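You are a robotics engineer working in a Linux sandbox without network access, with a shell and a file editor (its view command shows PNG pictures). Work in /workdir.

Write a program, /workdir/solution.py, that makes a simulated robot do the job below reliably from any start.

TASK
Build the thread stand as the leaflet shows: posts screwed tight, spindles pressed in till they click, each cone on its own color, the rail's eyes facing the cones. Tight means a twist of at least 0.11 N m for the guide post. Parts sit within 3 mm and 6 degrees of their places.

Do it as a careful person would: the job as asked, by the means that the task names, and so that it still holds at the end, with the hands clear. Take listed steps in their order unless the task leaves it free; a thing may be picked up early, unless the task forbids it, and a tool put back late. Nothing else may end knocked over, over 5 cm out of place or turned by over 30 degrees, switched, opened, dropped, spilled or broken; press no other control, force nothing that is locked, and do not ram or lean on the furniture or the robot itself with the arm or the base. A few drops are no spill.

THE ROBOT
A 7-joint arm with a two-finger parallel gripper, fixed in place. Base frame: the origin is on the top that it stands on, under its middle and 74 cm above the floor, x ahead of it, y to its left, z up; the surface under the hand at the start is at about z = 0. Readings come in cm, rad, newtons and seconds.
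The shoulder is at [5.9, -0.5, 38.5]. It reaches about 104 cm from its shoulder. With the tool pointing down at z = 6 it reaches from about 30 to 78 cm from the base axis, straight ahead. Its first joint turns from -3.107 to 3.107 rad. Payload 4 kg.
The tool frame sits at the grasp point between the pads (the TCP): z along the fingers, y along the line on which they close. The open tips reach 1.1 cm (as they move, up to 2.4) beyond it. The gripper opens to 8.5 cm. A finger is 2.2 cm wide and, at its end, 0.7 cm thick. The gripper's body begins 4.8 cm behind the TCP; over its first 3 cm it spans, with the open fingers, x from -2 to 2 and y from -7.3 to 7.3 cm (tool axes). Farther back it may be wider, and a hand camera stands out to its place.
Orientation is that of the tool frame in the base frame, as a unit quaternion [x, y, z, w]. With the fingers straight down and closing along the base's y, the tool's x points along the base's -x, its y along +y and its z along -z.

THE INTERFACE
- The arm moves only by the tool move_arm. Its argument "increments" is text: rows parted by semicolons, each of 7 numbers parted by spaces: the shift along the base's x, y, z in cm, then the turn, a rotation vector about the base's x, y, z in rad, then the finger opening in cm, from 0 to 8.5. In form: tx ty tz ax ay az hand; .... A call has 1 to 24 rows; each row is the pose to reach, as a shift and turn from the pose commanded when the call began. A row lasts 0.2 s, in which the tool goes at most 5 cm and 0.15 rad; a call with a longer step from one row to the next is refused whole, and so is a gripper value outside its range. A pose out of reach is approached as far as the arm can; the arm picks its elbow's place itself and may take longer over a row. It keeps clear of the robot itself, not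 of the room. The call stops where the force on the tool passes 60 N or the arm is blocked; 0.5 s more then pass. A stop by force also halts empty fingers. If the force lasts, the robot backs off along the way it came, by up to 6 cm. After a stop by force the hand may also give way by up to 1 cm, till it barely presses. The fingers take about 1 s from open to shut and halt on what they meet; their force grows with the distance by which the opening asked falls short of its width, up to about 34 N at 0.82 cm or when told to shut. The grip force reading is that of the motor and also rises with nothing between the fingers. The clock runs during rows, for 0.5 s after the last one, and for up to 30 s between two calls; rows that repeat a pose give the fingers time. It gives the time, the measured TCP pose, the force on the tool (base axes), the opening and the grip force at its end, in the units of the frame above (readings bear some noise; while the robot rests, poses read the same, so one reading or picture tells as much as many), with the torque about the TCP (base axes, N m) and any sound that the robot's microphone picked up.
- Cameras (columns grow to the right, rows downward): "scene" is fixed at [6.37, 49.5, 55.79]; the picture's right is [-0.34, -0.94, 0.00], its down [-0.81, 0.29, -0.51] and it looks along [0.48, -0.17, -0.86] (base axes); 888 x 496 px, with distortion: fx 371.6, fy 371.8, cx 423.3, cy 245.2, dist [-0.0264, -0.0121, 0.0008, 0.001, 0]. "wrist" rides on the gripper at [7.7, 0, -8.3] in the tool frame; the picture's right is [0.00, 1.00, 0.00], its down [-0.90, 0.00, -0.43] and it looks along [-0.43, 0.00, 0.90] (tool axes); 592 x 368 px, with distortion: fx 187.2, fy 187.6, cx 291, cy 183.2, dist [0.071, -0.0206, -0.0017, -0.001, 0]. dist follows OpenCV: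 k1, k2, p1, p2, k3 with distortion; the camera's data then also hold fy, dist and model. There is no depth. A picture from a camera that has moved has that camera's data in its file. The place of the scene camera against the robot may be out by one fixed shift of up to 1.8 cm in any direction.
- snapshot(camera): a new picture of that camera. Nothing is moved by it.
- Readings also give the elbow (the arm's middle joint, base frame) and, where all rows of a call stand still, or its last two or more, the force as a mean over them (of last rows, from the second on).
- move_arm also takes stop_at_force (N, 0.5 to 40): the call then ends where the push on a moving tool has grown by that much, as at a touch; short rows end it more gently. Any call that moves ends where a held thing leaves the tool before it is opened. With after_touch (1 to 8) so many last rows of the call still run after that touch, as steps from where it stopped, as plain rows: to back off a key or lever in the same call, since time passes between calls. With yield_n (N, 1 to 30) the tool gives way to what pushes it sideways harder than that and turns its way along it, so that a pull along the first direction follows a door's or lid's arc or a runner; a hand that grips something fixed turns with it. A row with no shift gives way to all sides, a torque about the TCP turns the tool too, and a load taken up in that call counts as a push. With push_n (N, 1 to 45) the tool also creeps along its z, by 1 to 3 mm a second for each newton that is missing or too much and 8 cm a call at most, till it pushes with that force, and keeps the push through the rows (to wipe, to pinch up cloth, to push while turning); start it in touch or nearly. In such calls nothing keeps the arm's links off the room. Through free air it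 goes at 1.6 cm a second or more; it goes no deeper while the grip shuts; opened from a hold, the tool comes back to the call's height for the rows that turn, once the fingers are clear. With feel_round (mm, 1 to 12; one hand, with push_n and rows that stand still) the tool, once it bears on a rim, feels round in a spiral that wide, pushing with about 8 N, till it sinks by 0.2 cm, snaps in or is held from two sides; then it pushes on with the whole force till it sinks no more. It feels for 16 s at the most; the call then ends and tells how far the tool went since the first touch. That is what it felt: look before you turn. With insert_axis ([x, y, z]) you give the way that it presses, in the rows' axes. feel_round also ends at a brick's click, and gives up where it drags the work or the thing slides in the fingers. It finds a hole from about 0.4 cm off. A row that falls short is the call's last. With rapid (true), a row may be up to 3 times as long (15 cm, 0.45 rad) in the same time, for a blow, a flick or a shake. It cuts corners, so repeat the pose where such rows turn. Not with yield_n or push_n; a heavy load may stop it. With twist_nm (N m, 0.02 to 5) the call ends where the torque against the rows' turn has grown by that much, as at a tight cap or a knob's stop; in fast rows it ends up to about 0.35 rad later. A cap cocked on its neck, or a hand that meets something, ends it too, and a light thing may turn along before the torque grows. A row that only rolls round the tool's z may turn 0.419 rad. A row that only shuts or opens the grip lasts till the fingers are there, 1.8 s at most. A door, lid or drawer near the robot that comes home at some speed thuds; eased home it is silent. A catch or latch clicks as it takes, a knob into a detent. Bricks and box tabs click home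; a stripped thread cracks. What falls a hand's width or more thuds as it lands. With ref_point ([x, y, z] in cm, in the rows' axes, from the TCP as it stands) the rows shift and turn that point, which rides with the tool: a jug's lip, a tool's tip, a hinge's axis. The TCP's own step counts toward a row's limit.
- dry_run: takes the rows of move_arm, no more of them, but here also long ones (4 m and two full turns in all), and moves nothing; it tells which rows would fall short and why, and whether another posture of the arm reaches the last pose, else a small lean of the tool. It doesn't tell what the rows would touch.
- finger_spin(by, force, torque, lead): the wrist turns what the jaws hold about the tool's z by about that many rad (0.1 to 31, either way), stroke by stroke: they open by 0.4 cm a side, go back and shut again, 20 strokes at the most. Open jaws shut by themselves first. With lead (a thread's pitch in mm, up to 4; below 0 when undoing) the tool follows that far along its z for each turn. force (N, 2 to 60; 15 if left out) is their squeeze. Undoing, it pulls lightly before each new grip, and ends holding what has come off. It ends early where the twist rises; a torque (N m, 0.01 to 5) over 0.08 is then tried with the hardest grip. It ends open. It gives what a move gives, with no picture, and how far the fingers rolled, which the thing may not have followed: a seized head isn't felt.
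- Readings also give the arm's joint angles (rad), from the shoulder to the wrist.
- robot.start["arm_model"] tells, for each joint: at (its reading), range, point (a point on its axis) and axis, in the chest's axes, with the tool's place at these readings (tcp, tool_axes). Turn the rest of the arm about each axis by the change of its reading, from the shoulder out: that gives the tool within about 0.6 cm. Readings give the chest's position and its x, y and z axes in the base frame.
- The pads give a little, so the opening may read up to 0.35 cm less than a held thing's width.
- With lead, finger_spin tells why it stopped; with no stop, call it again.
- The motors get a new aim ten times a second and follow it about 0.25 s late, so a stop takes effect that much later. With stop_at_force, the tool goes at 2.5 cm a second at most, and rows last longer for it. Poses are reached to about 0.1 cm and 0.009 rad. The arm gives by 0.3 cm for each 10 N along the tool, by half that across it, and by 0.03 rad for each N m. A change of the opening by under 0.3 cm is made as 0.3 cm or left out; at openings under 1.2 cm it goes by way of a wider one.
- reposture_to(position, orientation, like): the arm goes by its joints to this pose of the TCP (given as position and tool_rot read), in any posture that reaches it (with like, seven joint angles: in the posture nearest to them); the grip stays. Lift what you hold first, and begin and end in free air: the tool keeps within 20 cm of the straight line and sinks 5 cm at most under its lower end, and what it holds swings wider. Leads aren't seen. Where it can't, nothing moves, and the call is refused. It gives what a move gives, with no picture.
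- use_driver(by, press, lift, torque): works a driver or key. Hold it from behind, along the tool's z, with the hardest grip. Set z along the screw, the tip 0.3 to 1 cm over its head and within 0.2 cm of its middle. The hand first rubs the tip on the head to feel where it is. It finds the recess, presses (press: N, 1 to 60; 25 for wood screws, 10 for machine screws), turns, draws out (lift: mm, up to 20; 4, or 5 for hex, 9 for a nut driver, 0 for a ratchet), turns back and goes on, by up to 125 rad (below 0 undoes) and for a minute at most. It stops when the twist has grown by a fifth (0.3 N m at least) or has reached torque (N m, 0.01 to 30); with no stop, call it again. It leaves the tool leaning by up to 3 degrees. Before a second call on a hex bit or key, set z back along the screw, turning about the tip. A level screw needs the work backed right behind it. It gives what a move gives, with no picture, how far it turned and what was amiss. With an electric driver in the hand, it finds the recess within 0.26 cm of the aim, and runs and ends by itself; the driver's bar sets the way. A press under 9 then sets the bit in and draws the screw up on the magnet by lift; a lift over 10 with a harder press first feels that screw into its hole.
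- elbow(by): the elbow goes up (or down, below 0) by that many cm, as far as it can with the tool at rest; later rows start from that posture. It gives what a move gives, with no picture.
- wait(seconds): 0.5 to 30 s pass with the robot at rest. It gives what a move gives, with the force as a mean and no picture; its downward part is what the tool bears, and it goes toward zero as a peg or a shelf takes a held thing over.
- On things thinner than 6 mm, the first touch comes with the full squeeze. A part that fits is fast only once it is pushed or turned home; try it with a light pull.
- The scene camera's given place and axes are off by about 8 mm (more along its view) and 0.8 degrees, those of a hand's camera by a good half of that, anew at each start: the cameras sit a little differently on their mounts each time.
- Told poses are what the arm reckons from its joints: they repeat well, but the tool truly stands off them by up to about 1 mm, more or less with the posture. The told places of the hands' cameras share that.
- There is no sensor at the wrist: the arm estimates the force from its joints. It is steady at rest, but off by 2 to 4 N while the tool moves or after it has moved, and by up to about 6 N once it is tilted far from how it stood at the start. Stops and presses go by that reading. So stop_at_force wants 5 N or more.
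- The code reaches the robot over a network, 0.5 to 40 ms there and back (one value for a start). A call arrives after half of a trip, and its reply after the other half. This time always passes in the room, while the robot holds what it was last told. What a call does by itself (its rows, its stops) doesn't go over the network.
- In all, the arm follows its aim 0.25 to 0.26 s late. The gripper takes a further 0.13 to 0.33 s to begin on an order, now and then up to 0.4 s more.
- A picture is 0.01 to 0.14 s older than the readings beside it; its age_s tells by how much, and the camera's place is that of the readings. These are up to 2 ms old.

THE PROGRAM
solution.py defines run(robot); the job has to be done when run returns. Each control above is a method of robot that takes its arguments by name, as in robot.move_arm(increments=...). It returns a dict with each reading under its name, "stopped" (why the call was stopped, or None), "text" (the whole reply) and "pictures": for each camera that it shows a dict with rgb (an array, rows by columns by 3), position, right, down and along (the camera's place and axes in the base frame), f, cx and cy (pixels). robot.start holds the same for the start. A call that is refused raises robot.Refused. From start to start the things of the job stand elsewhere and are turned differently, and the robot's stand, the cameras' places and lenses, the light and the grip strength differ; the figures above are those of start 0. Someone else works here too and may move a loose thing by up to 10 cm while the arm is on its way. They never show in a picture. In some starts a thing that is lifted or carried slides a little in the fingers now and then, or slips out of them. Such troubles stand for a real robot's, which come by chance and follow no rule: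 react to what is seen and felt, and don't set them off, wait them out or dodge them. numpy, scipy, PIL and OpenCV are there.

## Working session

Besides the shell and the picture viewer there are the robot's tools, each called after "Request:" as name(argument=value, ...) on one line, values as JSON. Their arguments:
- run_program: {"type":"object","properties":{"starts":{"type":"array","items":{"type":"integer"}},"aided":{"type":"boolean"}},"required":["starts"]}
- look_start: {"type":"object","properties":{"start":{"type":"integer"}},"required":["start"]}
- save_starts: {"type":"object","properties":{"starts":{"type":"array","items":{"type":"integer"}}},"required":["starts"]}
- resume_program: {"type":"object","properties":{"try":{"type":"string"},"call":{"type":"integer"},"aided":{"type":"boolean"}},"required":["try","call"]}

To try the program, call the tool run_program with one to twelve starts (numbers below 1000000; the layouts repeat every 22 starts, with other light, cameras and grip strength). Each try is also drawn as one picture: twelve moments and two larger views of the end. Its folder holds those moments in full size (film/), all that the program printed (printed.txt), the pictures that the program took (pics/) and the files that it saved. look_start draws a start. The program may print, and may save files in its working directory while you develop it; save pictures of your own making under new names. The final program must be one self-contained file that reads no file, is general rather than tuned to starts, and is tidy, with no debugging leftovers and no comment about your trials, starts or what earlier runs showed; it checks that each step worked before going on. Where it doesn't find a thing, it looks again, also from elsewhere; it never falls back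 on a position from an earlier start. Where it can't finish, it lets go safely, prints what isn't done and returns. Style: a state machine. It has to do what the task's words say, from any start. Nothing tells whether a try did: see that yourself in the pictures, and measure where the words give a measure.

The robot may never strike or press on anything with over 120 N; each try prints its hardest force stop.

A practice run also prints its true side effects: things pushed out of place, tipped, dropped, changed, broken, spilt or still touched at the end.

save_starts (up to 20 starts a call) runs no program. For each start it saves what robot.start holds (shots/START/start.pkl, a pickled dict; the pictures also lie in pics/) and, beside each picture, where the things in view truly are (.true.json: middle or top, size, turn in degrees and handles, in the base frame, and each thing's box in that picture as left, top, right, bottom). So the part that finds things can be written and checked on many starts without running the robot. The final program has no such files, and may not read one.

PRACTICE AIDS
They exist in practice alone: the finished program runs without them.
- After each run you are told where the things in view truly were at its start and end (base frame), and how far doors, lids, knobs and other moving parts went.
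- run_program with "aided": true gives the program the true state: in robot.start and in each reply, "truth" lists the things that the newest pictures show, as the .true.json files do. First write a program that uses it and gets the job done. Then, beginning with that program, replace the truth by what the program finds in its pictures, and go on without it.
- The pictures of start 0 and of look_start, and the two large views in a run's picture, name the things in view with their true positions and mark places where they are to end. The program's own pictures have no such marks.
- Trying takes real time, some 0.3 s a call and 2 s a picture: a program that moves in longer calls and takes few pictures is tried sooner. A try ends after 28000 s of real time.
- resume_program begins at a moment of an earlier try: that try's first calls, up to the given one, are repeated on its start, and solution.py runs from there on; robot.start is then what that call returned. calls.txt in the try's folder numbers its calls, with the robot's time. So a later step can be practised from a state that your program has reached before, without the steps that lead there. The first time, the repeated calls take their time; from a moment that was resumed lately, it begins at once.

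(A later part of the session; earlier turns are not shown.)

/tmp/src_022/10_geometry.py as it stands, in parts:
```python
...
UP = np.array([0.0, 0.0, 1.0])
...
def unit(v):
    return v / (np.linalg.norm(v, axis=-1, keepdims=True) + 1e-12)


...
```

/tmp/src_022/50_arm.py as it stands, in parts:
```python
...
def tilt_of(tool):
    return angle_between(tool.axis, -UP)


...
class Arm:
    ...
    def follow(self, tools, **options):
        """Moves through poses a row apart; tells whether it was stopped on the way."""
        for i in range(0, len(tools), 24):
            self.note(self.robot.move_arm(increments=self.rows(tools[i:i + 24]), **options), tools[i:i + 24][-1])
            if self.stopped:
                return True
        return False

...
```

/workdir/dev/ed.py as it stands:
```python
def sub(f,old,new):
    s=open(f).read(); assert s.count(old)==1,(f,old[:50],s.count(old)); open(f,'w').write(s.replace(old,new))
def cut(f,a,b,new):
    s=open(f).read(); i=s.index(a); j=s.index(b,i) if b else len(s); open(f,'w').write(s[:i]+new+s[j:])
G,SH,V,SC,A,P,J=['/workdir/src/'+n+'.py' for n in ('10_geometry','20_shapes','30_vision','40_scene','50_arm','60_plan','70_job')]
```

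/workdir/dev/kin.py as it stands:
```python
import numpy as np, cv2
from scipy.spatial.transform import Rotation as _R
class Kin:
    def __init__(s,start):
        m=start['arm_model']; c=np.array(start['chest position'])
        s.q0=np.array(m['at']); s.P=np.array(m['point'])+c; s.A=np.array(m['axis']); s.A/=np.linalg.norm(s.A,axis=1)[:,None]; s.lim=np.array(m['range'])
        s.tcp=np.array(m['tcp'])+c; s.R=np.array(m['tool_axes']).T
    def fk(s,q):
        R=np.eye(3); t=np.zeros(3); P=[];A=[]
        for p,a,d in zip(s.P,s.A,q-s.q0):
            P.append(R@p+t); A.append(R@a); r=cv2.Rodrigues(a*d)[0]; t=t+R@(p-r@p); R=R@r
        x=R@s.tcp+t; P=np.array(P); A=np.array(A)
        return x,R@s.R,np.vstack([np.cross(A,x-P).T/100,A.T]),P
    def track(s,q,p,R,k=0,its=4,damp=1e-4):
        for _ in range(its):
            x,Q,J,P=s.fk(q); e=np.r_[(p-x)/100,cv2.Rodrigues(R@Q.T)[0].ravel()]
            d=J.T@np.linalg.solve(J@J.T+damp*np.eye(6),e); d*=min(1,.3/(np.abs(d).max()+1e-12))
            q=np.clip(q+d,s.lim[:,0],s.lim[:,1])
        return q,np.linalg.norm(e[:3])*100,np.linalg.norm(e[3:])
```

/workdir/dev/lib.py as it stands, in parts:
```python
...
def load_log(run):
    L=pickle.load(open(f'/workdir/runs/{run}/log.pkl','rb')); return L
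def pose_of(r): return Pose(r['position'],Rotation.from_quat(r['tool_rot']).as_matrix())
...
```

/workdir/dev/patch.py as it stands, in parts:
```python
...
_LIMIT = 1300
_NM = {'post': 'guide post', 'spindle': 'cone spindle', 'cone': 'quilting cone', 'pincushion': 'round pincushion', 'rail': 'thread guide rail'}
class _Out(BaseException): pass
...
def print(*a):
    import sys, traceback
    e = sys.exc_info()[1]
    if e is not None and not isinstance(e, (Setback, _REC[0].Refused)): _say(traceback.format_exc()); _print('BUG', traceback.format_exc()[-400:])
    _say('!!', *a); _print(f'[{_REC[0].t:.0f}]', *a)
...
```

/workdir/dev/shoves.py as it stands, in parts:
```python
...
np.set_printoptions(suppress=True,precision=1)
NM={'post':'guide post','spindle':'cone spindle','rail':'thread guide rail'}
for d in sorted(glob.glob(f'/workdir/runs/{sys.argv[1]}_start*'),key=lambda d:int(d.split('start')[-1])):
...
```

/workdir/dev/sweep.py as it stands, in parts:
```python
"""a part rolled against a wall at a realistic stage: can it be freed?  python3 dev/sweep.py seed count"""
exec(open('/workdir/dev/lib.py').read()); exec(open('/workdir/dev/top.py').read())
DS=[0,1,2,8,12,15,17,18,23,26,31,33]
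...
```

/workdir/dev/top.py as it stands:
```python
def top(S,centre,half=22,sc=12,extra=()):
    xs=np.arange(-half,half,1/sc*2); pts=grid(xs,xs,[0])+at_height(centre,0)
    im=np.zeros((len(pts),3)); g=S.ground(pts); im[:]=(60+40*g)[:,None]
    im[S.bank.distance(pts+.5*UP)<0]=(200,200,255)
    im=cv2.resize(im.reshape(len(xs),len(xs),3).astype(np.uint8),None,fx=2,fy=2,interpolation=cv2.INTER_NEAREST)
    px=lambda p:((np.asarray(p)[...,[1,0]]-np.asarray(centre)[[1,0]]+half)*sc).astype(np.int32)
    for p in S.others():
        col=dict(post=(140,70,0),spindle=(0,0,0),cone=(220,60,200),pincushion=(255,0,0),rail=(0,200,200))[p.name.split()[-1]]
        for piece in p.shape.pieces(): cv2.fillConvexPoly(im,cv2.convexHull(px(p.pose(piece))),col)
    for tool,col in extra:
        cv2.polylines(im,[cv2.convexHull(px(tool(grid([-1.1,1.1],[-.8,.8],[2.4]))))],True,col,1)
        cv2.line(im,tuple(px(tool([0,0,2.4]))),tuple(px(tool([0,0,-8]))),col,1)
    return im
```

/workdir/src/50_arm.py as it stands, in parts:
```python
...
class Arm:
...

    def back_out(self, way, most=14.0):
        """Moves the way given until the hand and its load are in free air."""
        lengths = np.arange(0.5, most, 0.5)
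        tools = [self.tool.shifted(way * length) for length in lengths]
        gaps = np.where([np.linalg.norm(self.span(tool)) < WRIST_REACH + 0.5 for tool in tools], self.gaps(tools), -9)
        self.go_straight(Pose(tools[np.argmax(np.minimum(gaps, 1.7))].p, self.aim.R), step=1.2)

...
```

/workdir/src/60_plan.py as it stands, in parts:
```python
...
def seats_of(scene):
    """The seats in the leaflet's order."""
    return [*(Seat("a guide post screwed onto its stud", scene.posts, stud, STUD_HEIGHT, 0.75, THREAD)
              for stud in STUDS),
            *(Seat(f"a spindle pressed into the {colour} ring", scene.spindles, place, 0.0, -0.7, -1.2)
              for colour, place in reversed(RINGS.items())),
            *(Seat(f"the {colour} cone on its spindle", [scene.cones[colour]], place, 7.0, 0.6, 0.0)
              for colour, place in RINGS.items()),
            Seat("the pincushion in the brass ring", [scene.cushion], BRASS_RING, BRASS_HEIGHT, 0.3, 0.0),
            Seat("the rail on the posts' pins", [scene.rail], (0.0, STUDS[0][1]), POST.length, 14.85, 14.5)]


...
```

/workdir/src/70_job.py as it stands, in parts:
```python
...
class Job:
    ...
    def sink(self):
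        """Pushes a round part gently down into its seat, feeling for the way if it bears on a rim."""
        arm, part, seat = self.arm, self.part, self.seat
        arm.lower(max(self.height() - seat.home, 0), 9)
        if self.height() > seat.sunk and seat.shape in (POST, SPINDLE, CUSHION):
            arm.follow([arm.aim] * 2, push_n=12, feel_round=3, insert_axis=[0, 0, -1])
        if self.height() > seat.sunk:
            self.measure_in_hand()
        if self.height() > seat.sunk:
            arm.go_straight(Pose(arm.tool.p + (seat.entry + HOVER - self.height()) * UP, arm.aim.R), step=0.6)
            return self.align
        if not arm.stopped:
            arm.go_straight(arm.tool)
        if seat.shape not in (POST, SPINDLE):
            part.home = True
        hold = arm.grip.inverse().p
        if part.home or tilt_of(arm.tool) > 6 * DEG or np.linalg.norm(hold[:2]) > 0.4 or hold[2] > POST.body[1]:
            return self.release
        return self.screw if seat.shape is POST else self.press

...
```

```bash
cd /workdir && python3 - <<'E'
exec(open('/workdir/dev/ed.py').read())
sub(J,'''            arm.follow([arm.aim] * 2, push_n=12, feel_round=3, insert_axis=[0, 0, -1])
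''','''            arm.feel_round()
''')
sub(A,'''    def back_out(self''','''    def feel_round(self):
        """Feels round for a hole that the held part has just missed."""
        self.follow([self.aim] * 2, push_n=12, feel_round=3, insert_axis=[0, 0, -1])
        self.aim = self.tool

    def back_out(self''')
E
python3 - <<'E'
exec(open('/workdir/dev/lib.py').read())
import os
NM={'guide post':'guide post','spindle':'cone spindle','pincushion':'round pincushion'}
D={}
for run in sorted(os.listdir('/workdir/runs')):
    if run[:3] not in('019','020','021','023'): continue
    L=load_log(run); lines=open(f'/workdir/runs/{run}/trace.txt').read().split('\n'); prev=None; pend=None
    for i,l in enumerate(lines):
        if not l.startswith('=='): continue
        w=l.split(); st=w[1]; n=int(w[2][1:]); name=' '.join(w[4:]).split(' q=')[0]
        if st=='sink' and prev=='align' and name in NM and pend is None:
            r=L[n][2]; P=pose_of(r); T=[t for t in r.get('truth') or [] if t['name']==NM[name] and np.linalg.norm(np.subtract(t['centre'],P.p)[:2])<1.5]
            if T and tilt_of(P)<.1: pend=(name,np.array(T[0]['centre']),P,any('feel_r' in x for x in lines[i:i+4]))
        if st=='accept' and pend:
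            T=[t for t in L[n][2].get('truth') or [] if t['name']==NM[pend[0]] and np.linalg.norm((t['centre']-pend[1])[:2])<1]
            if T:
                d=(pend[1]-T[0]['centre'])*[1,1,0]; rad=unit(pend[2].p*[1,1,0]); D.setdefault(pend[0],[]).append([d@rad,d@np.cross(UP,rad),*(d@pend[2].R)[:2],pend[3]])
            pend=None
        prev=st
for k,v in D.items():
    v=np.array(v); print(k,len(v),'mean rad,tan,toolx,tooly',v.mean(0),'sd',v.std(0)); m=v[v[:,4]>0]; print('   misses',m[:,:4].round(2).tolist())
E
```

```text
guide post 91 mean rad,tan,toolx,tooly [ 0.019 -0.016  0.034 -0.004  0.022] sd [0.089 0.07  0.091 0.063 0.147]
   misses [[0.07, -0.07, 0.1, 0.03], [0.54, -0.16, 0.54, -0.15]]
spindle 135 mean rad,tan,toolx,tooly [-0.037  0.001 -0.032  0.009  0.104] sd [0.058 0.056 0.056 0.061 0.305]
   misses [[0.0, 0.0, 0.0, 0.0], [0.0, 0.0, 0.0, 0.0], [-0.08, -0.06, -0.05, 0.09], [0.0, 0.0, 0.0, 0.0], [0.0, 0.0, 0.0, 0.0], [0.07, 0.07, 0.03, -0.1], [0.09, 0.05, 0.05, -0.09], [0.0, 0.0, 0.0, 0.0], [0.0, 0.0, 0.0, 0.0], [0.0, 0.0, 0.0, 0.0], [0.0, 0.0, 0.0, 0.0], [0.08, -0.06, 0.1, 0.03], [0.08, 0.18, 0.05, -0.19], [-0.07, 0.07, -0.1, -0.03]]
pincushion 18 mean rad,tan,toolx,tooly [ 0.004  0.021  0.019 -0.015  0.278] sd [0.076 0.051 0.071 0.057 0.448]
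   misses [[0.0, 0.0, 0.0, 0.0], [0.22, 0.01, 0.17, 0.15], [0.08, 0.06, 0.1, -0.0], [0.09, 0.04, 0.1, 0.03], [0.0, 0.0, 0.0, 0.0]]
```

```bash
cd /workdir && ls && wc -l src/*.py && awk 'length>120' src/*.py | head && OMP_NUM_THREADS=1 timeout 500 python3 dev/mock.py 0 0 0 | tail -15
```

```text
__pycache__
build.sh
dev
mont.py
pics
runs
shots
show.sh
solution.py
src
start0
up.py
v
   102 src/10_geometry.py
   243 src/20_shapes.py
   316 src/30_vision.py
   290 src/40_scene.py
   312 src/50_arm.py
   287 src/60_plan.py
   512 src/70_job.py
  2062 total
--- layout 0 seed 0
guide@186 guide@326 spind@349 spind@374 spind@400 pink@424 yello@445 blue@474 pincu@501 rail@541 [545] The thread stand is built.
real 12s cpu 12s calls 246 robot 545 {'snapshot': 0, 'dry_run': 0, 'move_arm': 2, 'elbow': 0, 'finger_spin': 0}
RESULT 0 0 OK gap (0.16, 'ground', 226) dry 35 q6 0.29 []
```

```bash
cd /workdir && cat build.sh && cat src/70_job.py
```

```text
#!/bin/bash
cd /workdir; cat src/*.py > solution.py
if [ "$1" != final ]; then cat dev/patch.py >> solution.py; fi
python3 -m py_compile solution.py && wc -l solution.py

# ---------------------------------------------------------------- the job

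MOST_STEPS, MOST_TRIES, MOST_TOUCHES = 500, 14, 7  # in all; fresh starts for a seat; goes at a seat with one grip
HOVER = 1.8  # of a carried part over its first touch
TIGHT, POST_TORQUE = 0.11, 0.25  # N m
HARDEST_PRESS = 48


def dither(count):
    """Level shifts that wind outward from none, for a part that misses its seat."""
    return 0.05 * np.sqrt(count) * heading(2.4 * count)


class Job:
    """A state machine: each state is a method that returns the next one, or None at the end."""

    def __init__(self, robot):
        self.robot, self.scene = robot, Scene()
        self.arm = Arm(robot, self.scene)
        self.planner = Planner(self.arm)
        self.seats = seats_of(self.scene)
        self.seat = self.part = self.plan = self.inspected = None
        self.views = []
        self.doubted = np.zeros(3)  # the last place at which a part was hard to make out from over it
        self.hold = 0.0  # how far from its foot the held part is surely gripped
        self.touches = self.surveys = self.final_checks = 0

    def run(self):
        state, steps = self.find_base, 0
        while state:
            steps += 1
            try:
                state = state() if steps < MOST_STEPS else self.finish()
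            except Exception as trouble:  # whatever it is, the hand must not be left holding or touching a part
                print(f"{state.__name__}: {trouble}")
                state = self.recover if steps < MOST_STEPS + 3 else None
        missing = [seat.name for seat in self.seats if seat.part is None]
        print("Not done: " + "; ".join(missing) if missing else "The thread stand is built.")

    # -- getting to know the table

    def find_base(self):
        scene, arm = self.scene, self.arm
        self.surveys += 1
        if self.surveys > 4:
            return self.finish
        fixed = View(self.robot.snapshot(camera="scene")["pictures"]["scene"], np.zeros(6))
        aim = fixed.pose.p - fixed.pose.axis * fixed.pose.p[2] / fixed.pose.axis[2]
        scene.base, alike = search_base([fixed], aim, 40)
        here, there = bearing(arm.tool.p - arm.shoulder), bearing(aim - arm.shoulder)
        targets = [at_height(arm.shoulder, 0) + 58 * heading(a) for a in (there, here, 2 * there - here)]
        for target in ([scene.base.p] if alike > 0.75 else []) + targets:
            self.views = arm.look_at(target, 40, 0, 15 * DEG)
            scene.base, alike = search_base(self.views, target, 35) if self.views else (None, 0)
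            if alike > 0.75:
                return self.survey
        raise Setback("the base is not to be seen")

    def survey(self):
        """Sees the whole mat from high up, and learns how the wrist camera sits."""
        scene, arm = self.scene, self.arm
        middle = scene.base([*BOARD_MIDDLE, 0])
        sideways = heading(bearing(middle - arm.shoulder) + np.pi / 2)
        for offset, roll, pitch in ((-24, 0, 15), (-8, 90, 0), (8, -90, 0), (24, 0, 15), (34, 0, 25)):
            self.views += arm.look_at(middle + offset * sideways, 37, roll * DEG, pitch * DEG)
        scene.learn_colour(self.views)
        for view in self.views:
            scene.classify(view)
        scene.mount, scene.base, miss = calibrate(self.views, scene.base)
        scene.mat, alike = search_mat(self.views, middle)
        if miss > 0.5 or alike < 0.4:
            raise Setback("the pictures of the base and the mat do not agree")
        scene.bank = search_bank(self.views, scene.mat)
        self.find_parts()
        scene.holders = []
        scene.add_holder(scene.posts)
        scene.add_holder(scene.spindles)
        scene.surveyed = True
        return self.calibrate_closely

    def calibrate_closely(self):
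        scene = self.scene
        close = [view for roll, pitch in ((-90, 0), (0, 12), (90, 0), (90, -24))
                 for view in self.arm.look_at(scene.base.p, 20, roll * DEG, pitch * DEG)]
        mount, base, miss = calibrate(self.views + close, scene.base)
        if miss > 0.35:
            scene.surveyed = False
            raise Setback("the base has moved while it was measured")
        scene.mount, scene.base = mount, base
        for part in scene.others():
            scene.measure(part, self.views)
        return self.choose if all(part.pose for part in scene.parts) else self.search_table

    def find_parts(self):
        """Checks every loose part against the last views, then looks for those not seen; tells whether all are."""
        scene = self.scene
        for part in scene.others():
            if not part.done and any(scene.is_missing(part, view) for view in self.views):
                scene.refuted.append(part.middle)
                part.pose = None
        for part in scene.parts:
            if part.pose is None:
                scene.search(part, self.views)
        return all(part.pose for part in scene.parts)

    def search_table(self):
        """Looks the mat over from new places until every part is found again."""
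        scene, arm = self.scene, self.arm
        for stations in (((0, 0, 0), (26, 0, 0), (-26, 0, 0)),
                         ((-38, 0, 45), (-10, -8, -90), (14, -8, 90), (42, 0, -45)),
                         ((24, 10, 90), (0, 12, -90), (-24, 10, 90))):
            self.views = [view for x, y, roll in stations
                          for view in arm.look_at(scene.mat([x, y, 0]), 37, roll * DEG, 12 * DEG * (roll == 0))]
            scene.track_base(self.views)
            if self.views and self.find_parts():
                break
        return self.choose

    def look_round(self, target, distance, count):
        """Adds views of a point from other sides till there are so many, and measures the base in them."""
        for _ in range(count - len(self.views)):
            self.views += self.arm.look_at(target, distance, unlike=self.views)
        if not self.views:
            raise Setback("there is no place to look from")
        self.scene.track_base(self.views)

    # -- picking a part up

    def choose(self):
        """Takes the next open seat, and the part that is in the way on the base or else easiest to bring."""
        base = self.scene.base
        self.seat = seat = next((seat for seat in self.seats if seat.part is None), None)
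        if seat is None:
            return self.check_all
        seat.tries += 1
        parts = [part for part in seat.parts if part.pose and not part.done]
        if not parts:
            seat.tries += 3
            return self.search_table if seat.tries <= MOST_TRIES else self.finish
        self.part = part = min(parts, key=lambda part: (
            not seat.holds(part, base), part.setbacks // 2, self.scene.ground(part.middle) < BASE_TOP, not part.upright,
            np.linalg.norm(part.middle - base([*seat.place, 0]))))
        if part.home and seat.holds(part, base):
            return self.accept
        if seat.tries > MOST_TRIES:
            return self.finish
        self.arm.right_elbow()
        return self.make_plan if part.upright or part is self.inspected else self.inspect

    def locate(self):
        """Measures the part in the last views, or else searches them round its place; tells whether it is found."""
        scene, part, middle = self.scene, self.part, self.part.middle
        quality = scene.measure(part, self.views, rough=True)
        if quality < FOUND:
            scene.refuted.append(middle)
        return quality > CERTAIN or scene.search(part, self.views, middle, 30)

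    def inspect(self):
        """Measures the part closely from two sides, and once more from across if it lies."""
        part, self.views = self.part, []
        self.look_round(part.middle, 24, 2)
        found = self.locate()
        if found and not part.upright:
            self.views += self.arm.look_at(part.middle, 20, unlike=self.views, about=part.pose.axis)
            found = self.locate()
        if not found:
            return self.search_table
        self.inspected = part
        return self.choose if self.find_parts() or self.seat.tries > 3 else self.search_table

    def make_plan(self):
        part, seat, planner = self.part, self.seat, self.planner
        self.inspected = None
        self.plan = planner.to_seat(part, seat)
        if self.plan is None and not seat.holds(part, self.scene.base):
            self.plan = planner.to_free_spot(part, seat)
        return self.approach if self.plan else self.shove

    def shove(self):
        """Pushes a part that lies too near something to be gripped out into the open."""
        arm, part = self.arm, self.part
        stroke = None if part.upright else self.planner.stroke(part)
        if stroke is None:
            raise Setback(f"there is no way to grip the {part.name}")
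        first, touch, last = stroke
        self.planner.failed.append(first)
        arm.set_fingers(0)
        arm.travel(first.shifted(4 * UP))
        if arm.go_straight(first, step=0.5, stop_at_force=10):
            raise Setback(f"the hand met something on its way to the {part.name}")
        if not arm.go_straight(touch, step=0.4, stop_at_force=10):
            arm.go_straight(last, step=0.4, stop_at_force=10)
        part.pose = part.pose.shifted(arm.tool.p - touch.p)
        arm.shift(0.6 * unit(first.p - touch.p))
        arm.back_out(UP)
        return self.inspect

    def approach(self):
        """Goes over the part, and measures it once more from there."""
        scene, arm, part, plan = self.scene, self.arm, self.part, self.plan
        hold = part.pose.inverse() @ plan.pick
        gates = [plan.pick.shifted(-back * plan.pick.axis) for back in np.arange(5, 12)]
        tips = np.array([part.distance(gate([0, 0, 2.4])) for gate in gates])
        gate = gates[np.argmax(np.minimum(tips, 2.5))]
        arm.travel(arm.drawn_in(gate), plan.opening)
        view, before, middle = arm.look(), part.pose, part.middle
        scene.track_base([view])
        if scene.measure(part, [view]) < FOUND or np.linalg.norm(part.middle - middle) > 0.7:
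            rechecked = np.linalg.norm(self.doubted - middle) < 0.5
            part.pose, self.doubted = before, middle
            if not rechecked or scene.is_missing(part, view):
                print(f"the {part.name} is not seen where it was")
                return self.inspect
        if self.seat.tries < 4 and any(scene.is_missing(other, view) for other in scene.others(part) if not other.done):
            print("another part is not where it was")
            return self.search_table
        if part.upright:
            part.pose = Pose(part.pose.p, swing(before.axis, part.pose.axis) @ before.R)
            plan.pick = plan.pick.shifted(part.pose(hold.p) - plan.pick.p)
            grip = plan.pick.inverse() @ part.pose
            plan.grip = Pose(grip.p * [1, 0, 1], swing(grip.axis, grip.axis * [1, 0, 1]) @ grip.R)
        else:
            plan.pick = part.pose @ hold
        return self.grip

    def grip(self):
        arm, part, plan = self.arm, self.part, self.plan
        back = (plan.pick.p - arm.tool.p) @ plan.pick.axis
        arm.go_straight(plan.pick.shifted(-min(back, 5) * plan.pick.axis))
        if arm.go_straight(plan.pick, step=0.5, stop_at_force=12):
            raise Setback(f"the hand met something on its way to the {part.name}")
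        arm.set_fingers(0)
        if not -0.45 < arm.width - plan.width < 0.45 + plan.askew:
            raise Setback(f"the fingers closed on {arm.width:.1f} cm, not on the {part.name}")
        arm.held, arm.held_width = part, arm.width
        arm.grip = plan.grip if arm.width - plan.width < 0.45 else arm.tool.inverse() @ part.pose
        part.pose, part.home = arm.tool @ arm.grip, False
        self.hold, self.touches = arm.grip.inverse().p[2], 0
        return self.lift if plan.goal else self.sink

    def lift(self):
        """Lifts the part clear and sees whether it has come along; a squat one that has not is gripped afresh."""
        arm, part, grip, rest = self.arm, self.part, self.arm.grip, self.part.middle[2]
        arm.back_out(UP)
        lifted = part.middle[2]
        self.measure_in_hand()
        sag = lifted - part.middle[2]
        if sag > 1.1:
            print(f"the {part.name} has slid in the fingers")
        if sag <= 1.1 or part.shape in (POST, SPINDLE):
            part.pose = (arm.tool @ grip).shifted(-sag * (sag > 1.1) * UP)
            arm.grip = arm.tool.inverse() @ part.pose
        elif lifted - sag < rest + 0.7:
            arm.lower(lifted - rest, 7)
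            self.withdraw()
            return self.inspect
        return self.carry

    # -- bringing it to its seat

    def carry(self):
        """Brings the part over its goal."""
        arm, seat = self.arm, self.seat
        if arm.gaps([arm.tool])[0] < 1.2:
            arm.back_out(UP)
        if self.plan.seated:
            self.plan = self.planner.onward(self.part, seat)
        rise = HOVER + (seat.entry - seat.home if self.plan.seated else 0)
        arm.travel((self.plan.goal @ arm.grip.inverse()).shifted(rise * UP))
        return self.align if self.plan.seated else self.put_down

    def measure_in_hand(self):
        """Measures how the part lies in the fingers, and gives the picture."""
        arm = self.arm
        view = arm.look()
        if self.scene.measure_held(arm.held, arm.tool, view) < 0.25:
            print(f"the {arm.held.name} is hard to make out in the fingers")
            arm.held.pose = arm.tool @ arm.grip
        arm.grip = arm.tool.inverse() @ arm.held.pose
        return view

    def put_down(self):
        """Sets the part on the mat, to grip it afresh."""
        arm, part, goal = self.arm, self.part, self.plan.goal
        self.measure_in_hand()
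        arm.bring(arm.grip.p, part.pose.p, swing(part.pose.axis, goal.axis))
        arm.lower(max(part.pose.p[2] - goal.p[2], 0), 7)
        self.withdraw()
        return self.inspect

    def withdraw(self):
        self.arm.let_go()
        self.arm.back_out(-self.arm.tool.axis)
        if self.arm.gaps([self.arm.tool])[0] < 1:
            self.arm.back_out(UP)

    def height(self):
        """Of the held part's lower end over the base's top."""
        return self.part.pose.p[2] - self.scene.base.p[2]

    def align(self):
        """Measures part and base in one picture, and brings the part upright to just over its seat."""
        scene, arm, part, seat = self.scene, self.arm, self.part, self.seat
        self.touches += 1
        if self.touches > MOST_TOUCHES:
            raise Setback(f"the {part.name} does not go into its seat")
        scene.track_base([self.measure_in_hand()])
        if seat.shape is RAIL:
            foot, axis = UP * RAIL.length / 2, part.pose.R[:, 1] * np.sign(part.pose.R[2, 1])
            goal = scene.base([*seat.place, seat.entry + RAIL.half[1] + HOVER])
        else:
            foot, axis = np.zeros(3), part.pose.axis
            goal = scene.base([*seat.place, seat.entry + 0.5]) + dither(self.touches - 1)
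        lean = angle_between(axis, UP)
        if lean > 5 * DEG or np.linalg.norm((part.pose(foot) - goal)[:2]) > 1.5:
            print(f"the {part.name} has slid in the fingers, or the base has moved")
            return self.carry
        if lean > 1 * DEG:
            arm.bring(arm.grip(foot), part.pose(foot), swing(axis, UP))
        if seat.shape is RAIL:
            return self.mount_rail
        if seat.shape is POST and abs(arm.grip.inverse().p[2] - self.hold) > 0.6:
            return self.gauge
        arm.bring(arm.grip(foot), goal)
        return self.sink

    def gauge(self):
        """Touches the base beside the stud with a post that has slid, to feel how far down its foot is."""
        arm, part, seat = self.arm, self.part, self.seat
        arm.bring(arm.grip.p, self.scene.base([*np.subtract(seat.place, [0, 2]), self.height()]))
        if not arm.lower(self.height() + 1.5, 7):
            raise Setback("the post has not touched the base")
        part.pose = part.pose.shifted(-self.height() * UP)
        arm.grip = arm.tool.inverse() @ part.pose
        self.hold = arm.grip.inverse().p[2]
        arm.shift((seat.entry + HOVER) * UP)
        arm.bring(arm.grip.p, self.scene.base([*seat.place, self.height()]))
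        return self.align

    def sink(self):
        """Pushes a round part gently down into its seat, feeling for the way if it bears on a rim."""
        arm, part, seat = self.arm, self.part, self.seat
        arm.lower(max(self.height() - seat.home, 0), 9)
        if self.height() > seat.sunk and seat.shape in (POST, SPINDLE, CUSHION):
            arm.feel_round()
        if self.height() > seat.sunk:
            self.measure_in_hand()
        if self.height() > seat.sunk:
            arm.go_straight(Pose(arm.tool.p + (seat.entry + HOVER - self.height()) * UP, arm.aim.R), step=0.6)
            return self.align
        if not arm.stopped:
            arm.go_straight(arm.tool)
        if seat.shape not in (POST, SPINDLE):
            part.home = True
        hold = arm.grip.inverse().p
        if part.home or tilt_of(arm.tool) > 6 * DEG or np.linalg.norm(hold[:2]) > 0.4 or hold[2] > POST.body[1]:
            return self.release
        return self.screw if seat.shape is POST else self.press

    def screw(self):
        arm, part = self.arm, self.part
        arm.held = None
        for _ in range(4):
            arm.note(self.robot.finger_spin(by=31, lead=1.0, torque=POST_TORQUE))
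            arm.opening = arm.width
            if arm.stopped:
                break
        slipping = re.search(r"at about ([0-9.]+) N m", arm.stopped)
        part.home = "torque asked" in arm.stopped or bool(slipping and float(slipping.group(1)) > 1.4 * TIGHT)
        if not part.home:
            raise Setback(f"the post has not come tight: {arm.stopped}")
        return self.release

    def press(self):
        """Presses harder and harder till the click, giving way to the side; with no click, tries a light pull."""
        arm, part = self.arm, self.part
        start, slack = arm.aim, arm.force
        for _ in range(14):
            push = arm.force - slack
            if part.home or push[2] > HARDEST_PRESS or arm.shift(0.015 * push * [1, 1, 0] - 0.35 * UP, step=0.2):
                break
        bottom = Pose(arm.tool.p, start.R)
        if not part.home:
            arm.go_straight(bottom.shifted(0.6 * UP), step=0.4)
            part.home = arm.tool.p[2] - bottom.p[2] < 0.35
        arm.go_straight(bottom, step=0.6)
        return self.release

    def find_pins(self):
        """The tops of the two pins in the order of the rail's holes, from a look past the rail at the base."""
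        scene, arm = self.scene, self.arm
        sides = [arm.aim.shifted(side * scene.base.R[:, 1]) for side in (-3.2, 3.2)]
        arm.go_straight(sides[np.argmax(np.minimum(arm.gaps(sides), 1.5) + [arm.reaches(side) for side in sides])])
        scene.track_base([arm.look()])
        pins = scene.base(np.c_[STUDS, [POST.length] * 2])
        return pins if (pins[1] - pins[0]) @ self.part.pose.axis > 0 else pins[::-1]

    def mount_rail(self):
        """Lowers the rail onto the pins; an end that bears on its pin is lifted a little and tried beside."""
        arm, rail, seat = self.arm, self.part, self.seat
        pins, middle = self.find_pins(), UP * RAIL.length / 2
        for count in range(13):
            holes = rail.pose(RAIL.hole_centres)
            heights = holes[:, 2] - RAIL.half[1] - self.scene.base.p[2]
            if heights.max() < seat.sunk:
                rail.home = True
                return self.release
            free = heights > seat.entry - 0.5
            lift = seat.entry + 0.35 - heights[free].min() if free.any() else 0.2
            aims = np.where(free[:, None], pins + dither(count), holes)
            for _ in range(3):
                turn = wrap(bearing(aims[1] - aims[0]) - bearing(rail.pose.axis))
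                arm.bring(arm.grip(middle), at_height(aims.mean(0), holes[:, 2].mean() + lift), rot(turn * UP))
                if abs(wrap(bearing(aims[1] - aims[0]) - bearing(rail.pose.axis))) < 0.004:
                    break
            arm.lower(heights.mean() + lift - seat.home, 6 if free.any() else 12)
            self.measure_in_hand()
        arm.shift((seat.entry + HOVER - heights.min()) * UP, step=0.4)
        self.touches += 1
        return self.align

    # -- making sure

    def release(self):
        part, seat = self.part, self.seat
        if part.shape is not RAIL:
            part.pose = Pose(self.scene.base([*seat.place, 0 if part.shape is POST and part.home else seat.home]))
        self.withdraw()
        self.views = [self.arm.look()]
        return self.verify

    def seen_seated(self):
        """Whether the last views show the part in its seat; None if they do not tell."""
        scene, part, felt = self.scene, self.part, self.part.pose
        for rough, least in ((False, FOUND), (True, CERTAIN)):
            if scene.measure(part, self.views, rough) > least:
                return self.seat.holds(part, scene.base)
            part.pose = felt
        return False if any(scene.is_missing(part, view) for view in self.views) else None

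    def verify(self):
        """Sees whether the part has stayed where it was left, from up to three sides."""
        part, felt = self.part, self.part.pose
        for count in (1, 2, 3):
            part.pose = felt
            self.look_round(part.middle, 24, count)
            seated = self.seen_seated()
            if seated:
                return self.choose
        if seated is None:
            print(f"the {part.name} is hard to make out in its seat")
            return self.choose
        print(f"the {part.name} is not in its seat")
        part.home = False
        return self.inspect

    def accept(self):
        self.seat.part, self.part.done = self.part, True
        return self.choose

    def check_all(self):
        """Looks the whole stand over, and opens again any seat that does not show its part."""
        self.final_checks, self.views = self.final_checks + 1, []
        if self.final_checks > 4:
            return self.finish
        self.look_round(self.scene.base([*BOARD_MIDDLE, 6]), 30, 2)
        for self.seat in self.seats:
            self.part, left = self.seat.part, self.seat.part.pose
            if self.part.shape is not SPINDLE and self.seen_seated() is False:
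                self.seat.part, self.part.done, self.part.pose, self.views = None, False, left, []
                return self.verify
        return self.finish

    # -- when things go wrong

    def let_down(self):
        """Lowers what is held till it rests, lets go and gets the hand clear."""
        arm = self.arm
        if arm.held:
            arm.lower(max(arm.held.pose.p[2] - self.scene.ground(arm.held.pose.p), 0), 8)
        self.withdraw()

    def recover(self):
        """Has another go with what is held, or puts it by; or else gets the hand empty and clear, and takes stock."""
        if self.arm.held and self.plan.seated:
            self.touches += 3
            self.plan.seated = self.touches < MOST_TOUCHES
            self.measure_in_hand()
            if not self.plan.seated:
                self.plan = self.planner.onward(self.part)
            return self.carry
        if self.plan:
            self.planner.failed.append(self.plan.pick)
        self.let_down()
        if not self.scene.surveyed:
            return self.find_base
        if self.part and self.part.pose and not self.part.done and self.part is not self.inspected:
            self.inspected = self.part
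            self.part.setbacks += 1
            return self.inspect
        return self.choose

    def finish(self):
        """Leaves the hand empty and well clear of everything."""
        if self.arm.held or self.arm.gaps([self.arm.tool])[0] < 1.5:
            self.let_down()
        return None


def run(robot):
    Job(robot).run()
```

```bash
cd /workdir && cp -r src /tmp/src_025 && ./build.sh final && grep -n -i -E "truth|trace|pickle|open\(|debug|trial|start [0-9]" solution.py | head; sed -n 1,102p solution.py
```

```text
2062 solution.py
494:        def misses(trial):
495:            moved = freedom.apply(pose, trial)
930:        def contrast(trial, view, shift):
931:            (within, wire, without), seen = view.sample(view.colour, trial(rings[..., [0, 2, 1]] + shift * UP))
934:        def evidence(trial):
935:            return sum(max(contrast(trial, view, shift) for shift in (-0.3, 0, 0.3)) for view in views)
944:        def brass(trial, view):
945:            across = unit(np.cross(trial.axis, view.pose.p - trial.p))
946:            blue, seen = view.sample(view.colour[..., 1], trial(np.outer(h, UP)) + np.outer(off * side, across))
951:                   key=lambda trial: sum(brass(trial, view) for view in views))
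"""Builds the thread stand: posts, spindles, cones, pincushion, rail.

Lengths are in cm, angles in rad, forces in N, all in the robot's base frame.
"""
import re
from itertools import islice

import cv2
import numpy as np
from scipy.ndimage import gaussian_filter1d, minimum_filter1d
from scipy.optimize import least_squares
from scipy.spatial.transform import Rotation

# ---------------------------------------------------------------- geometry

UP = np.array([0.0, 0.0, 1.0])
DEG = np.pi / 180


def unit(v):
    return v / (np.linalg.norm(v, axis=-1, keepdims=True) + 1e-12)


def wrap(angle):
    return (angle + np.pi) % (2 * np.pi) - np.pi


def rot(vector):
    return cv2.Rodrigues(np.asarray(vector, float))[0]


def rotvec(matrix):
    return Rotation.from_matrix(matrix).as_rotvec()


def heading(angle):
    return np.array([np.cos(angle), np.sin(angle), 0.0])


def bearing(vector):
    return np.arctan2(vector[1], vector[0])


def angle_between(a, b):
    return np.arccos(np.clip(unit(a) @ unit(b), -1, 1))


def swing(a, b):
    """The shortest rotation that takes direction a to direction b."""
    return rot(unit(np.cross(a, b) + [1e-9, 0, 0]) * angle_between(a, b))


def at_height(point, z):
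    return np.array([point[0], point[1], z])


def circle(x, y, z, radius, count):
    """Points on a level circle, and its tangents there."""
    t = np.linspace(0, 2 * np.pi, count, endpoint=False)
    return (np.c_[x + radius * np.cos(t), y + radius * np.sin(t), z + 0 * t],
            np.c_[-np.sin(t), np.cos(t), 0 * t])


def grid(*axes):
    return np.stack(np.meshgrid(*axes, indexing="ij"), -1).reshape(-1, len(axes))


class Pose:
    def __init__(self, p, R=np.eye(3)):
        self.p, self.R = np.array(p, float), np.array(R, float)

    def __call__(self, points):
        return np.asarray(points, float) @ self.R.T + self.p

    def __matmul__(self, other):
        return Pose(self(other.p), self.R @ other.R)

    def local(self, points):
        return (np.asarray(points, float) - self.p) @ self.R

    def inverse(self):
        return Pose(-self.p @ self.R, self.R.T)

    def shifted(self, shift):
        return Pose(self.p + shift, self.R)

    def nudged(self, step):
        """Shifted by step[:3] and turned by step[3:], both in its own axes."""
        return Pose(self(step[:3]), self.R @ rot(step[3:6]))

    @property
    def axis(self):
        return self.R[:, 2]

    @property
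    def yaw(self):
        return bearing(self.R[:, 0])


def level(point, yaw=0.0):
    return Pose(point, rot(yaw * UP))
```

```bash
cd /workdir && cat src/50_arm.py
```

```text
# ---------------------------------------------------------------- the arm

DOWN = np.diag([1.0, -1.0, -1.0])  # the tool with its fingers down and its x along the base's x
CAMERA = np.array([7.7, 0.0, -8.3])  # in the tool's frame
UPPER_ARM, FOREARM, WRIST_TO_TCP, WRIST_REACH = 42.1, 31.4, 30.95, 72.3
WIDE_OPEN = 8.5


class Setback(Exception):
    """Something did not go as planned; the job backs off and takes stock."""


class Slip(Setback):
    """The held part has left the fingers."""


def tool_at(point, yaw, pitch=0.0):
    """A tool pose whose x is headed along yaw and whose fingers are pitched that way."""
    return Pose(point, rot(yaw * UP) @ DOWN @ rot([0, pitch, 0]))


def tilt_of(tool):
    return angle_between(tool.axis, -UP)


class Linkage:
    """The arm's joints, to foresee what they do along a way."""

    def __init__(self, start):
        model, chest = start["arm_model"], np.array(start["chest position"])
        self.rest, self.limits = np.array(model["at"]), np.transpose(model["range"])
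        self.points, self.axes = model["point"] + chest, unit(np.array(model["axis"]))
        self.tool = Pose(model["tcp"] + chest, np.transpose(model["tool_axes"]))

    def forward(self, joints):
        """The tool's pose, and how it moves (in m and rad) with each joint."""
        frame, lines = Pose([0, 0, 0]), []
        for point, axis, angle in zip(self.points, self.axes, joints - self.rest):
            lines.append((frame(point), frame.R @ axis))
            turn = rot(angle * axis)
            frame = frame @ Pose(point - turn @ point, turn)
        tool, (points, axes) = frame @ self.tool, map(np.array, zip(*lines))
        return tool, np.vstack([np.cross(axes, tool.p - points).T / 100, axes.T])

    def follows(self, joints, goals):
        """Whether the joints, moving as little as they can, take the tool through poses with the wrist still bent."""
        least_bend = min(0.2, joints[5] - 0.05) if joints[5] > 0 else -np.inf
        most_roll = max(2.95, abs(joints[6]) + 0.05)
        for goal in goals:
            for _ in range(4):
                tool, slopes = self.forward(joints)
                miss = np.r_[(goal.p - tool.p) / 100, rotvec(goal.R @ tool.R.T)]
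                step = slopes.T @ np.linalg.solve(slopes @ slopes.T + 1e-4 * np.eye(6), miss)
                joints = np.clip(joints + step / max(1, np.abs(step).max() / 0.3), *self.limits)
            if np.abs(miss).max() > 0.01 or joints[5] < least_bend or abs(joints[6]) > most_roll:
                return False
        return True


class Arm:
    def __init__(self, robot, scene):
        self.robot, self.scene, self.linkage = robot, scene, Linkage(robot.start)
        self.held = self.grip = None  # the part in the fingers, and its pose in the tool's frame
        self.held_width = 0.0
        self.opening = WIDE_OPEN
        self.note(robot.start)
        self.aim = self.tool  # the pose commanded, round which the measured one scatters
        self.shoulder = at_height(self.linkage.points[0], self.linkage.points[1][2])

    def note(self, reply, aim=None):
        """Takes in the readings after a call that was to end at the aim."""
        self.tool = Pose(reply["position"], Rotation.from_quat(reply["tool_rot"]).as_matrix())
        self.joints, self.width = np.array(reply["joint angles"]), reply["grip_width"]
        self.force, self.stopped = np.array(reply["contact_force"]), reply.get("stopped") or ""
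        self.aim = self.tool if self.stopped or aim is None else aim
        miss = self.aim.inverse() @ self.tool
        if abs(self.force[2]) < 4 and (np.linalg.norm(miss.p) > 0.17 or np.linalg.norm(rotvec(miss.R)) > 0.015):
            self.aim = self.tool
        part = self.held
        if part:
            part.pose = self.tool @ self.grip
            if part.shape is SPINDLE and any(sound in str(reply.get("heard")) for sound in ("snap", "click")):
                part.home = True
            if "left the tool" in self.stopped or self.width < 0.6 * self.held_width:
                self.held, part.pose = None, Pose(at_height(part.pose.p, self.scene.ground(part.pose.p)), part.pose.R)
                raise Slip(f"the {part.name} slipped out of the fingers")
        return reply

    def span(self, tool):
        """From the shoulder to the wrist."""
        return tool.p - WRIST_TO_TCP * tool.axis - self.shoulder

    def wrist(self, tool):
        """The twist, bend and roll of the last three joints at a pose, with the elbow straight up."""
        span = self.span(tool)
        far = np.linalg.norm(span)
        cosine = (FOREARM ** 2 + far ** 2 - UPPER_ARM ** 2) / (2 * FOREARM * far)
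        dip = np.arccos(np.clip(cosine, -1, 1)) - np.arcsin(span[2] / far)
        x, y, z = tool.R.T @ rot(bearing(span) * UP) @ rot([0, dip, 0])
        hinge = np.array([0, -z[2], z[1]])
        return -np.arctan2(z[1], -z[2]), np.arccos(np.clip(z[0], -1, 1)), np.arctan2(hinge @ x, -hinge @ y)

    def roll(self, tool):
        return self.wrist(tool)[2]

    def reaches(self, tool):
        """Whether a pose is in easy reach; a wrist that is nearly straight would spin round."""
        if not 30 < np.linalg.norm(self.span(tool)) < WRIST_REACH:
            return False
        twist, bend, roll = self.wrist(tool)
        return abs(twist) < 1.5 and 0.35 < bend < 1.85 and abs(roll) < 2.8

    def coordinates(self, tool):
        """Position, heading and lean of a pose; a straight line in them keeps the last joint in its range."""
        near = bearing(self.span(tool)) + (self.joints[6] if tool is self.tool else self.roll(tool))
        yaw = near + wrap(bearing((swing(tool.axis, -UP) @ tool.R)[:, 0]) - near)
        return np.r_[tool.p, yaw, (rot(-yaw * UP) @ rotvec(swing(-UP, tool.axis)))[:2]]

    def drawn_in(self, tool):
        """The pose, brought nearer if it is out of reach."""
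        span = self.span(tool)
        excess = np.hypot(*span[:2]) - np.sqrt(max(WRIST_REACH ** 2 - span[2] ** 2, 0))
        return tool.shifted(-max(excess, 0) * unit(span * [1, 1, 0]))

    def line(self, stops, step):
        """Poses along straight lines through coordinates."""
        poses = []
        for a, b in zip(stops, stops[1:]):
            count = np.ceil(max(np.linalg.norm((b - a)[:3]) / step, np.linalg.norm((b - a)[3:]) / 0.1) - 0.01)
            for c in np.linspace(a, b, int(count) + 1)[1:]:
                poses.append(self.drawn_in(Pose(c[:3], rot(c[3] * UP) @ rot([c[4], c[5], 0]) @ DOWN)))
        return poses

    def clearance(self, tools, opening, load=None, but=(), floors=1.0):
        """The gap that the hand keeps at each pose; load is (shape, grip) of a part in it."""
        balls = hand_balls(opening)
        if load:
            own = load[0].balls()
            balls = np.vstack([balls, np.c_[load[1](own[:, :3]), own[:, 3]]])
        return self.scene.clearance(np.array([tool(balls[:, :3]) for tool in tools]), balls[:, 3], but, floors)

    def gaps(self, tools, opening=None):
        """Clearances of the hand as it is now, with what it holds."""
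        if self.held:
            return self.clearance(tools, self.width, (self.held.shape, self.grip), [self.held])
        return self.clearance(tools, opening or self.opening)

    def rows(self, tools):
        """The poses as text; a turn goes on past a half turn without a jump."""
        rows, last = [], np.zeros(3)
        for tool in tools:
            turn = rotvec(tool.R @ self.aim.R.T)
            last = min((turn, turn - 2 * np.pi * unit(turn)), key=lambda way: np.linalg.norm(way - last))
            rows.append(" ".join(f"{value:.4f}" for value in (*(tool.p - self.aim.p), *last, self.opening)))
        return ";".join(rows)

    def follow(self, tools, **options):
        """Moves through poses a row apart; tells whether it was stopped on the way."""
        for i in range(0, len(tools), 24):
            self.note(self.robot.move_arm(increments=self.rows(tools[i:i + 24]), **options), tools[i:i + 24][-1])
            if self.stopped:
                return True
        return False

    def can_follow(self, tools):
        """Asks the robot whether it could go through these poses."""
        picked = [tools[i] for i in np.unique(np.linspace(0, len(tools) - 1, 24).round().astype(int))]
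        try:
            return "fall short" not in self.robot.dry_run(increments=self.rows(picked))["text"]
        except self.robot.Refused:
            return False

    def crossings(self, a, b):
        """Yields the stops of a way across: straight, turning first or last, unleaning; with a load, round bends."""
        unleaning = [np.r_[a[:4], 0, 0], np.r_[b[:4], 0, 0]]
        for turns in ([], [np.r_[a[:3], b[3:]]], [np.r_[b[:3], a[3:]]], unleaning):
            yield [a, *turns, b]
        aside = np.r_[np.cross(UP, unit(b[:3] - a[:3])), 0, 0, 0]
        for side, share in grid([-4, 4, -8, 8], [0.5, 0.25, 0.75]) if self.held else ():
            bend = a + share * (b - a) + side * aside
            if (np.abs(self.scene.mat.local(bend[:3])[:2]) < MAT_HALF - 8).all():
                yield [a, bend, b]

    def routes(self, goal):
        """Yields ways to a pose, up, over and down, that keep clear of everything, the lowest first.

        Under a slender part there is room, if it can be had, for it to sag in the fingers.
        """
        start, end = self.coordinates(self.tool), self.coordinates(goal)
        margin = min(1.5, *(self.gaps([self.tool, goal]) - 0.15))
        for sag in (2.0, 0.0) if self.held and self.held.shape.r.max() < 1 else (0.0,):
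            for height in [None, *np.arange(max(start[2], end[2]), 44, 2.5)]:
                for across in self.crossings(*(np.r_[c[:2], height or c[2], c[3:]] for c in (start, end))):
                    stops = [start, *across, end]
                    tools = self.line(stops, 2.5 if self.held else 3.5) or [goal]
                    sagged = [tool.shifted(-sag * UP) for tool in self.line(across, 1.2)] if sag else []
                    clear = self.gaps(self.line(stops, 1.2) + sagged or tools).min() > margin
                    if clear and self.linkage.follows(self.joints, tools):
                        yield tools

    def route(self, goal):
        """The first of the free ways to a pose that the arm can follow; None if there is none."""
        return next(filter(self.can_follow, islice(self.routes(goal), 5)), None)

    def detour(self, goal):
        """A way to a pose after the elbow is righted, here or else with the fingers down over that pose."""
        self.right_elbow(0)
        tools = self.route(goal)
        for height in () if tools else (12, 20, 28):
            over = self.drawn_in(tool_at(goal.p + height * UP, self.coordinates(goal)[3]))
            way = self.gaps([over])[0] > 1.5 and self.route(over)
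            if way:
                self.travel(over, tools=way)
                self.right_elbow(0)
                return self.route(goal)
        return tools

    def travel(self, goal, opening=None, tools=None):
        """Goes to a pose through free air, by the poses given or a way of its own."""
        opening = 0.0 if self.held else opening or self.opening
        if not tools and abs(opening - self.opening) > 0.3 and self.gaps([self.tool], opening)[0] > 0.3:
            self.set_fingers(opening)
        tools = tools or self.route(goal) or self.detour(goal)
        if tools is None:
            raise Setback("there is no free way for the hand")
        if self.follow(tools + tools[-1:]) or np.linalg.norm(self.tool.p - goal.p) > 0.8:
            raise Setback("the arm was stopped on its way")
        if abs(opening - self.opening) > 0.3:
            self.set_fingers(opening)

    def go_straight(self, goal, step=1.0, **options):
        """Goes straight to a pose nearby; tells whether it was stopped on the way."""
        shift, turn = goal.p - self.aim.p, rotvec(goal.R @ self.aim.R.T)
        count = int(max(np.linalg.norm(shift) / step, np.linalg.norm(turn) / 0.06)) + 1
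        return self.follow([Pose(self.aim.p + t * shift, rot(t * turn) @ self.aim.R)
                            for t in np.linspace(0, 1, count + 1)[1:]], **options)

    def shift(self, by, step=1.0, **options):
        return self.go_straight(self.aim.shifted(by), step, **options)

    def bring(self, own, point, turn=np.eye(3)):
        """Brings a point of the tool's frame to a point nearby, turning the tool as well."""
        goal = Pose(point - turn @ self.tool.R @ own, turn @ self.aim.R)
        self.go_straight(goal)
        if self.aim is self.tool and not self.stopped:
            self.go_straight(goal)

    def lower(self, by, force):
        """Goes down to a touch that is due after so far, slowly at the last; tells whether it touched."""
        depths = np.r_[np.arange(by - 1.0, 0.2, -0.45)[::-1], np.arange(by + 1.0, max(by - 0.9, 0.05), -0.2)[::-1]]
        return self.follow([self.aim.shifted(-depth * UP) for depth in depths], stop_at_force=force)

    def feel_round(self):
        """Feels round for a hole that the held part has just missed."""
        self.follow([self.aim] * 2, push_n=12, feel_round=3, insert_axis=[0, 0, -1])
        self.aim = self.tool

    def back_out(self, way, most=14.0):
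        """Moves the way given until the hand and its load are in free air."""
        lengths = np.arange(0.5, most, 0.5)
        tools = [self.tool.shifted(way * length) for length in lengths]
        gaps = np.where([np.linalg.norm(self.span(tool)) < WRIST_REACH + 0.5 for tool in tools], self.gaps(tools), -9)
        self.go_straight(Pose(tools[np.argmax(np.minimum(gaps, 1.7))].p, self.aim.R), step=1.2)

    def set_fingers(self, opening):
        self.opening = float(np.clip(opening, 0, WIDE_OPEN))
        self.follow([self.aim] * 2)

    def let_go(self):
        self.held = None
        self.set_fingers(self.width + 1.3)

    def right_elbow(self, allowed=0.55):
        """Brings the elbow back up if it has wandered to one side."""
        if abs(self.joints[2]) > allowed:
            self.note(self.robot.elbow(by=15), self.aim)

    def look(self):
        """A picture from the wrist camera."""
        picture = self.robot.snapshot(camera="wrist")["pictures"]["wrist"]
        view = View(picture, self.scene.mount, self.tool, self.width)
        if self.scene.mat_colour is not None:
            self.scene.classify(view)
        return view

    def viewpoint(self, target, distance, roll, pitch):
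        """The tool pose that has the target ahead of the fingers in the picture, from this distance."""
        tool = tool_at([0, 0, 0], bearing(target - self.shoulder) + roll, pitch)
        return tool.shifted(target - tool(CAMERA + distance * np.array([-0.21, 0, 0.98])))

    def look_at(self, target, distance, roll=None, pitch=12 * DEG, unlike=(), about=np.zeros(3)):
        """Takes a picture of a point from a free place near the angles asked, and unlike some views about an axis.

        Gives a list with the view in it, or an empty one if there is no such place.
        """
        roll = np.clip(self.roll(self.tool), -2, 2) if roll is None else roll
        across, choices = np.eye(3) - np.outer(about, about), []
        for more, turn, lean in grid([0, 4, 9], np.arange(-135, 136, 22.5) * DEG, np.arange(-24, 37, 12) * DEG):
            tool = self.viewpoint(target, distance + more, turn, lean)
            sight = across @ (tool(CAMERA) - target)
            parallaxes = [angle_between(sight, across @ (view.pose.p - target)) for view in unlike]
            if self.reaches(tool) and min(parallaxes, default=1) > 0.4:
                choices.append((more / 10 + abs(turn - roll) / 2 + 2 * abs(lean - pitch), tool))
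        tools = [tool for _, tool in sorted(choices, key=lambda choice: choice[0])]
        free = (tool for tool in tools if min(self.gaps([tool], opening)[0] for opening in (0.5, WIDE_OPEN)) > 2)
        for tool in islice(free, 12):
            way = self.route(tool)
            if way:
                self.travel(tool, WIDE_OPEN, way)
                return [self.look()]
        return []
```

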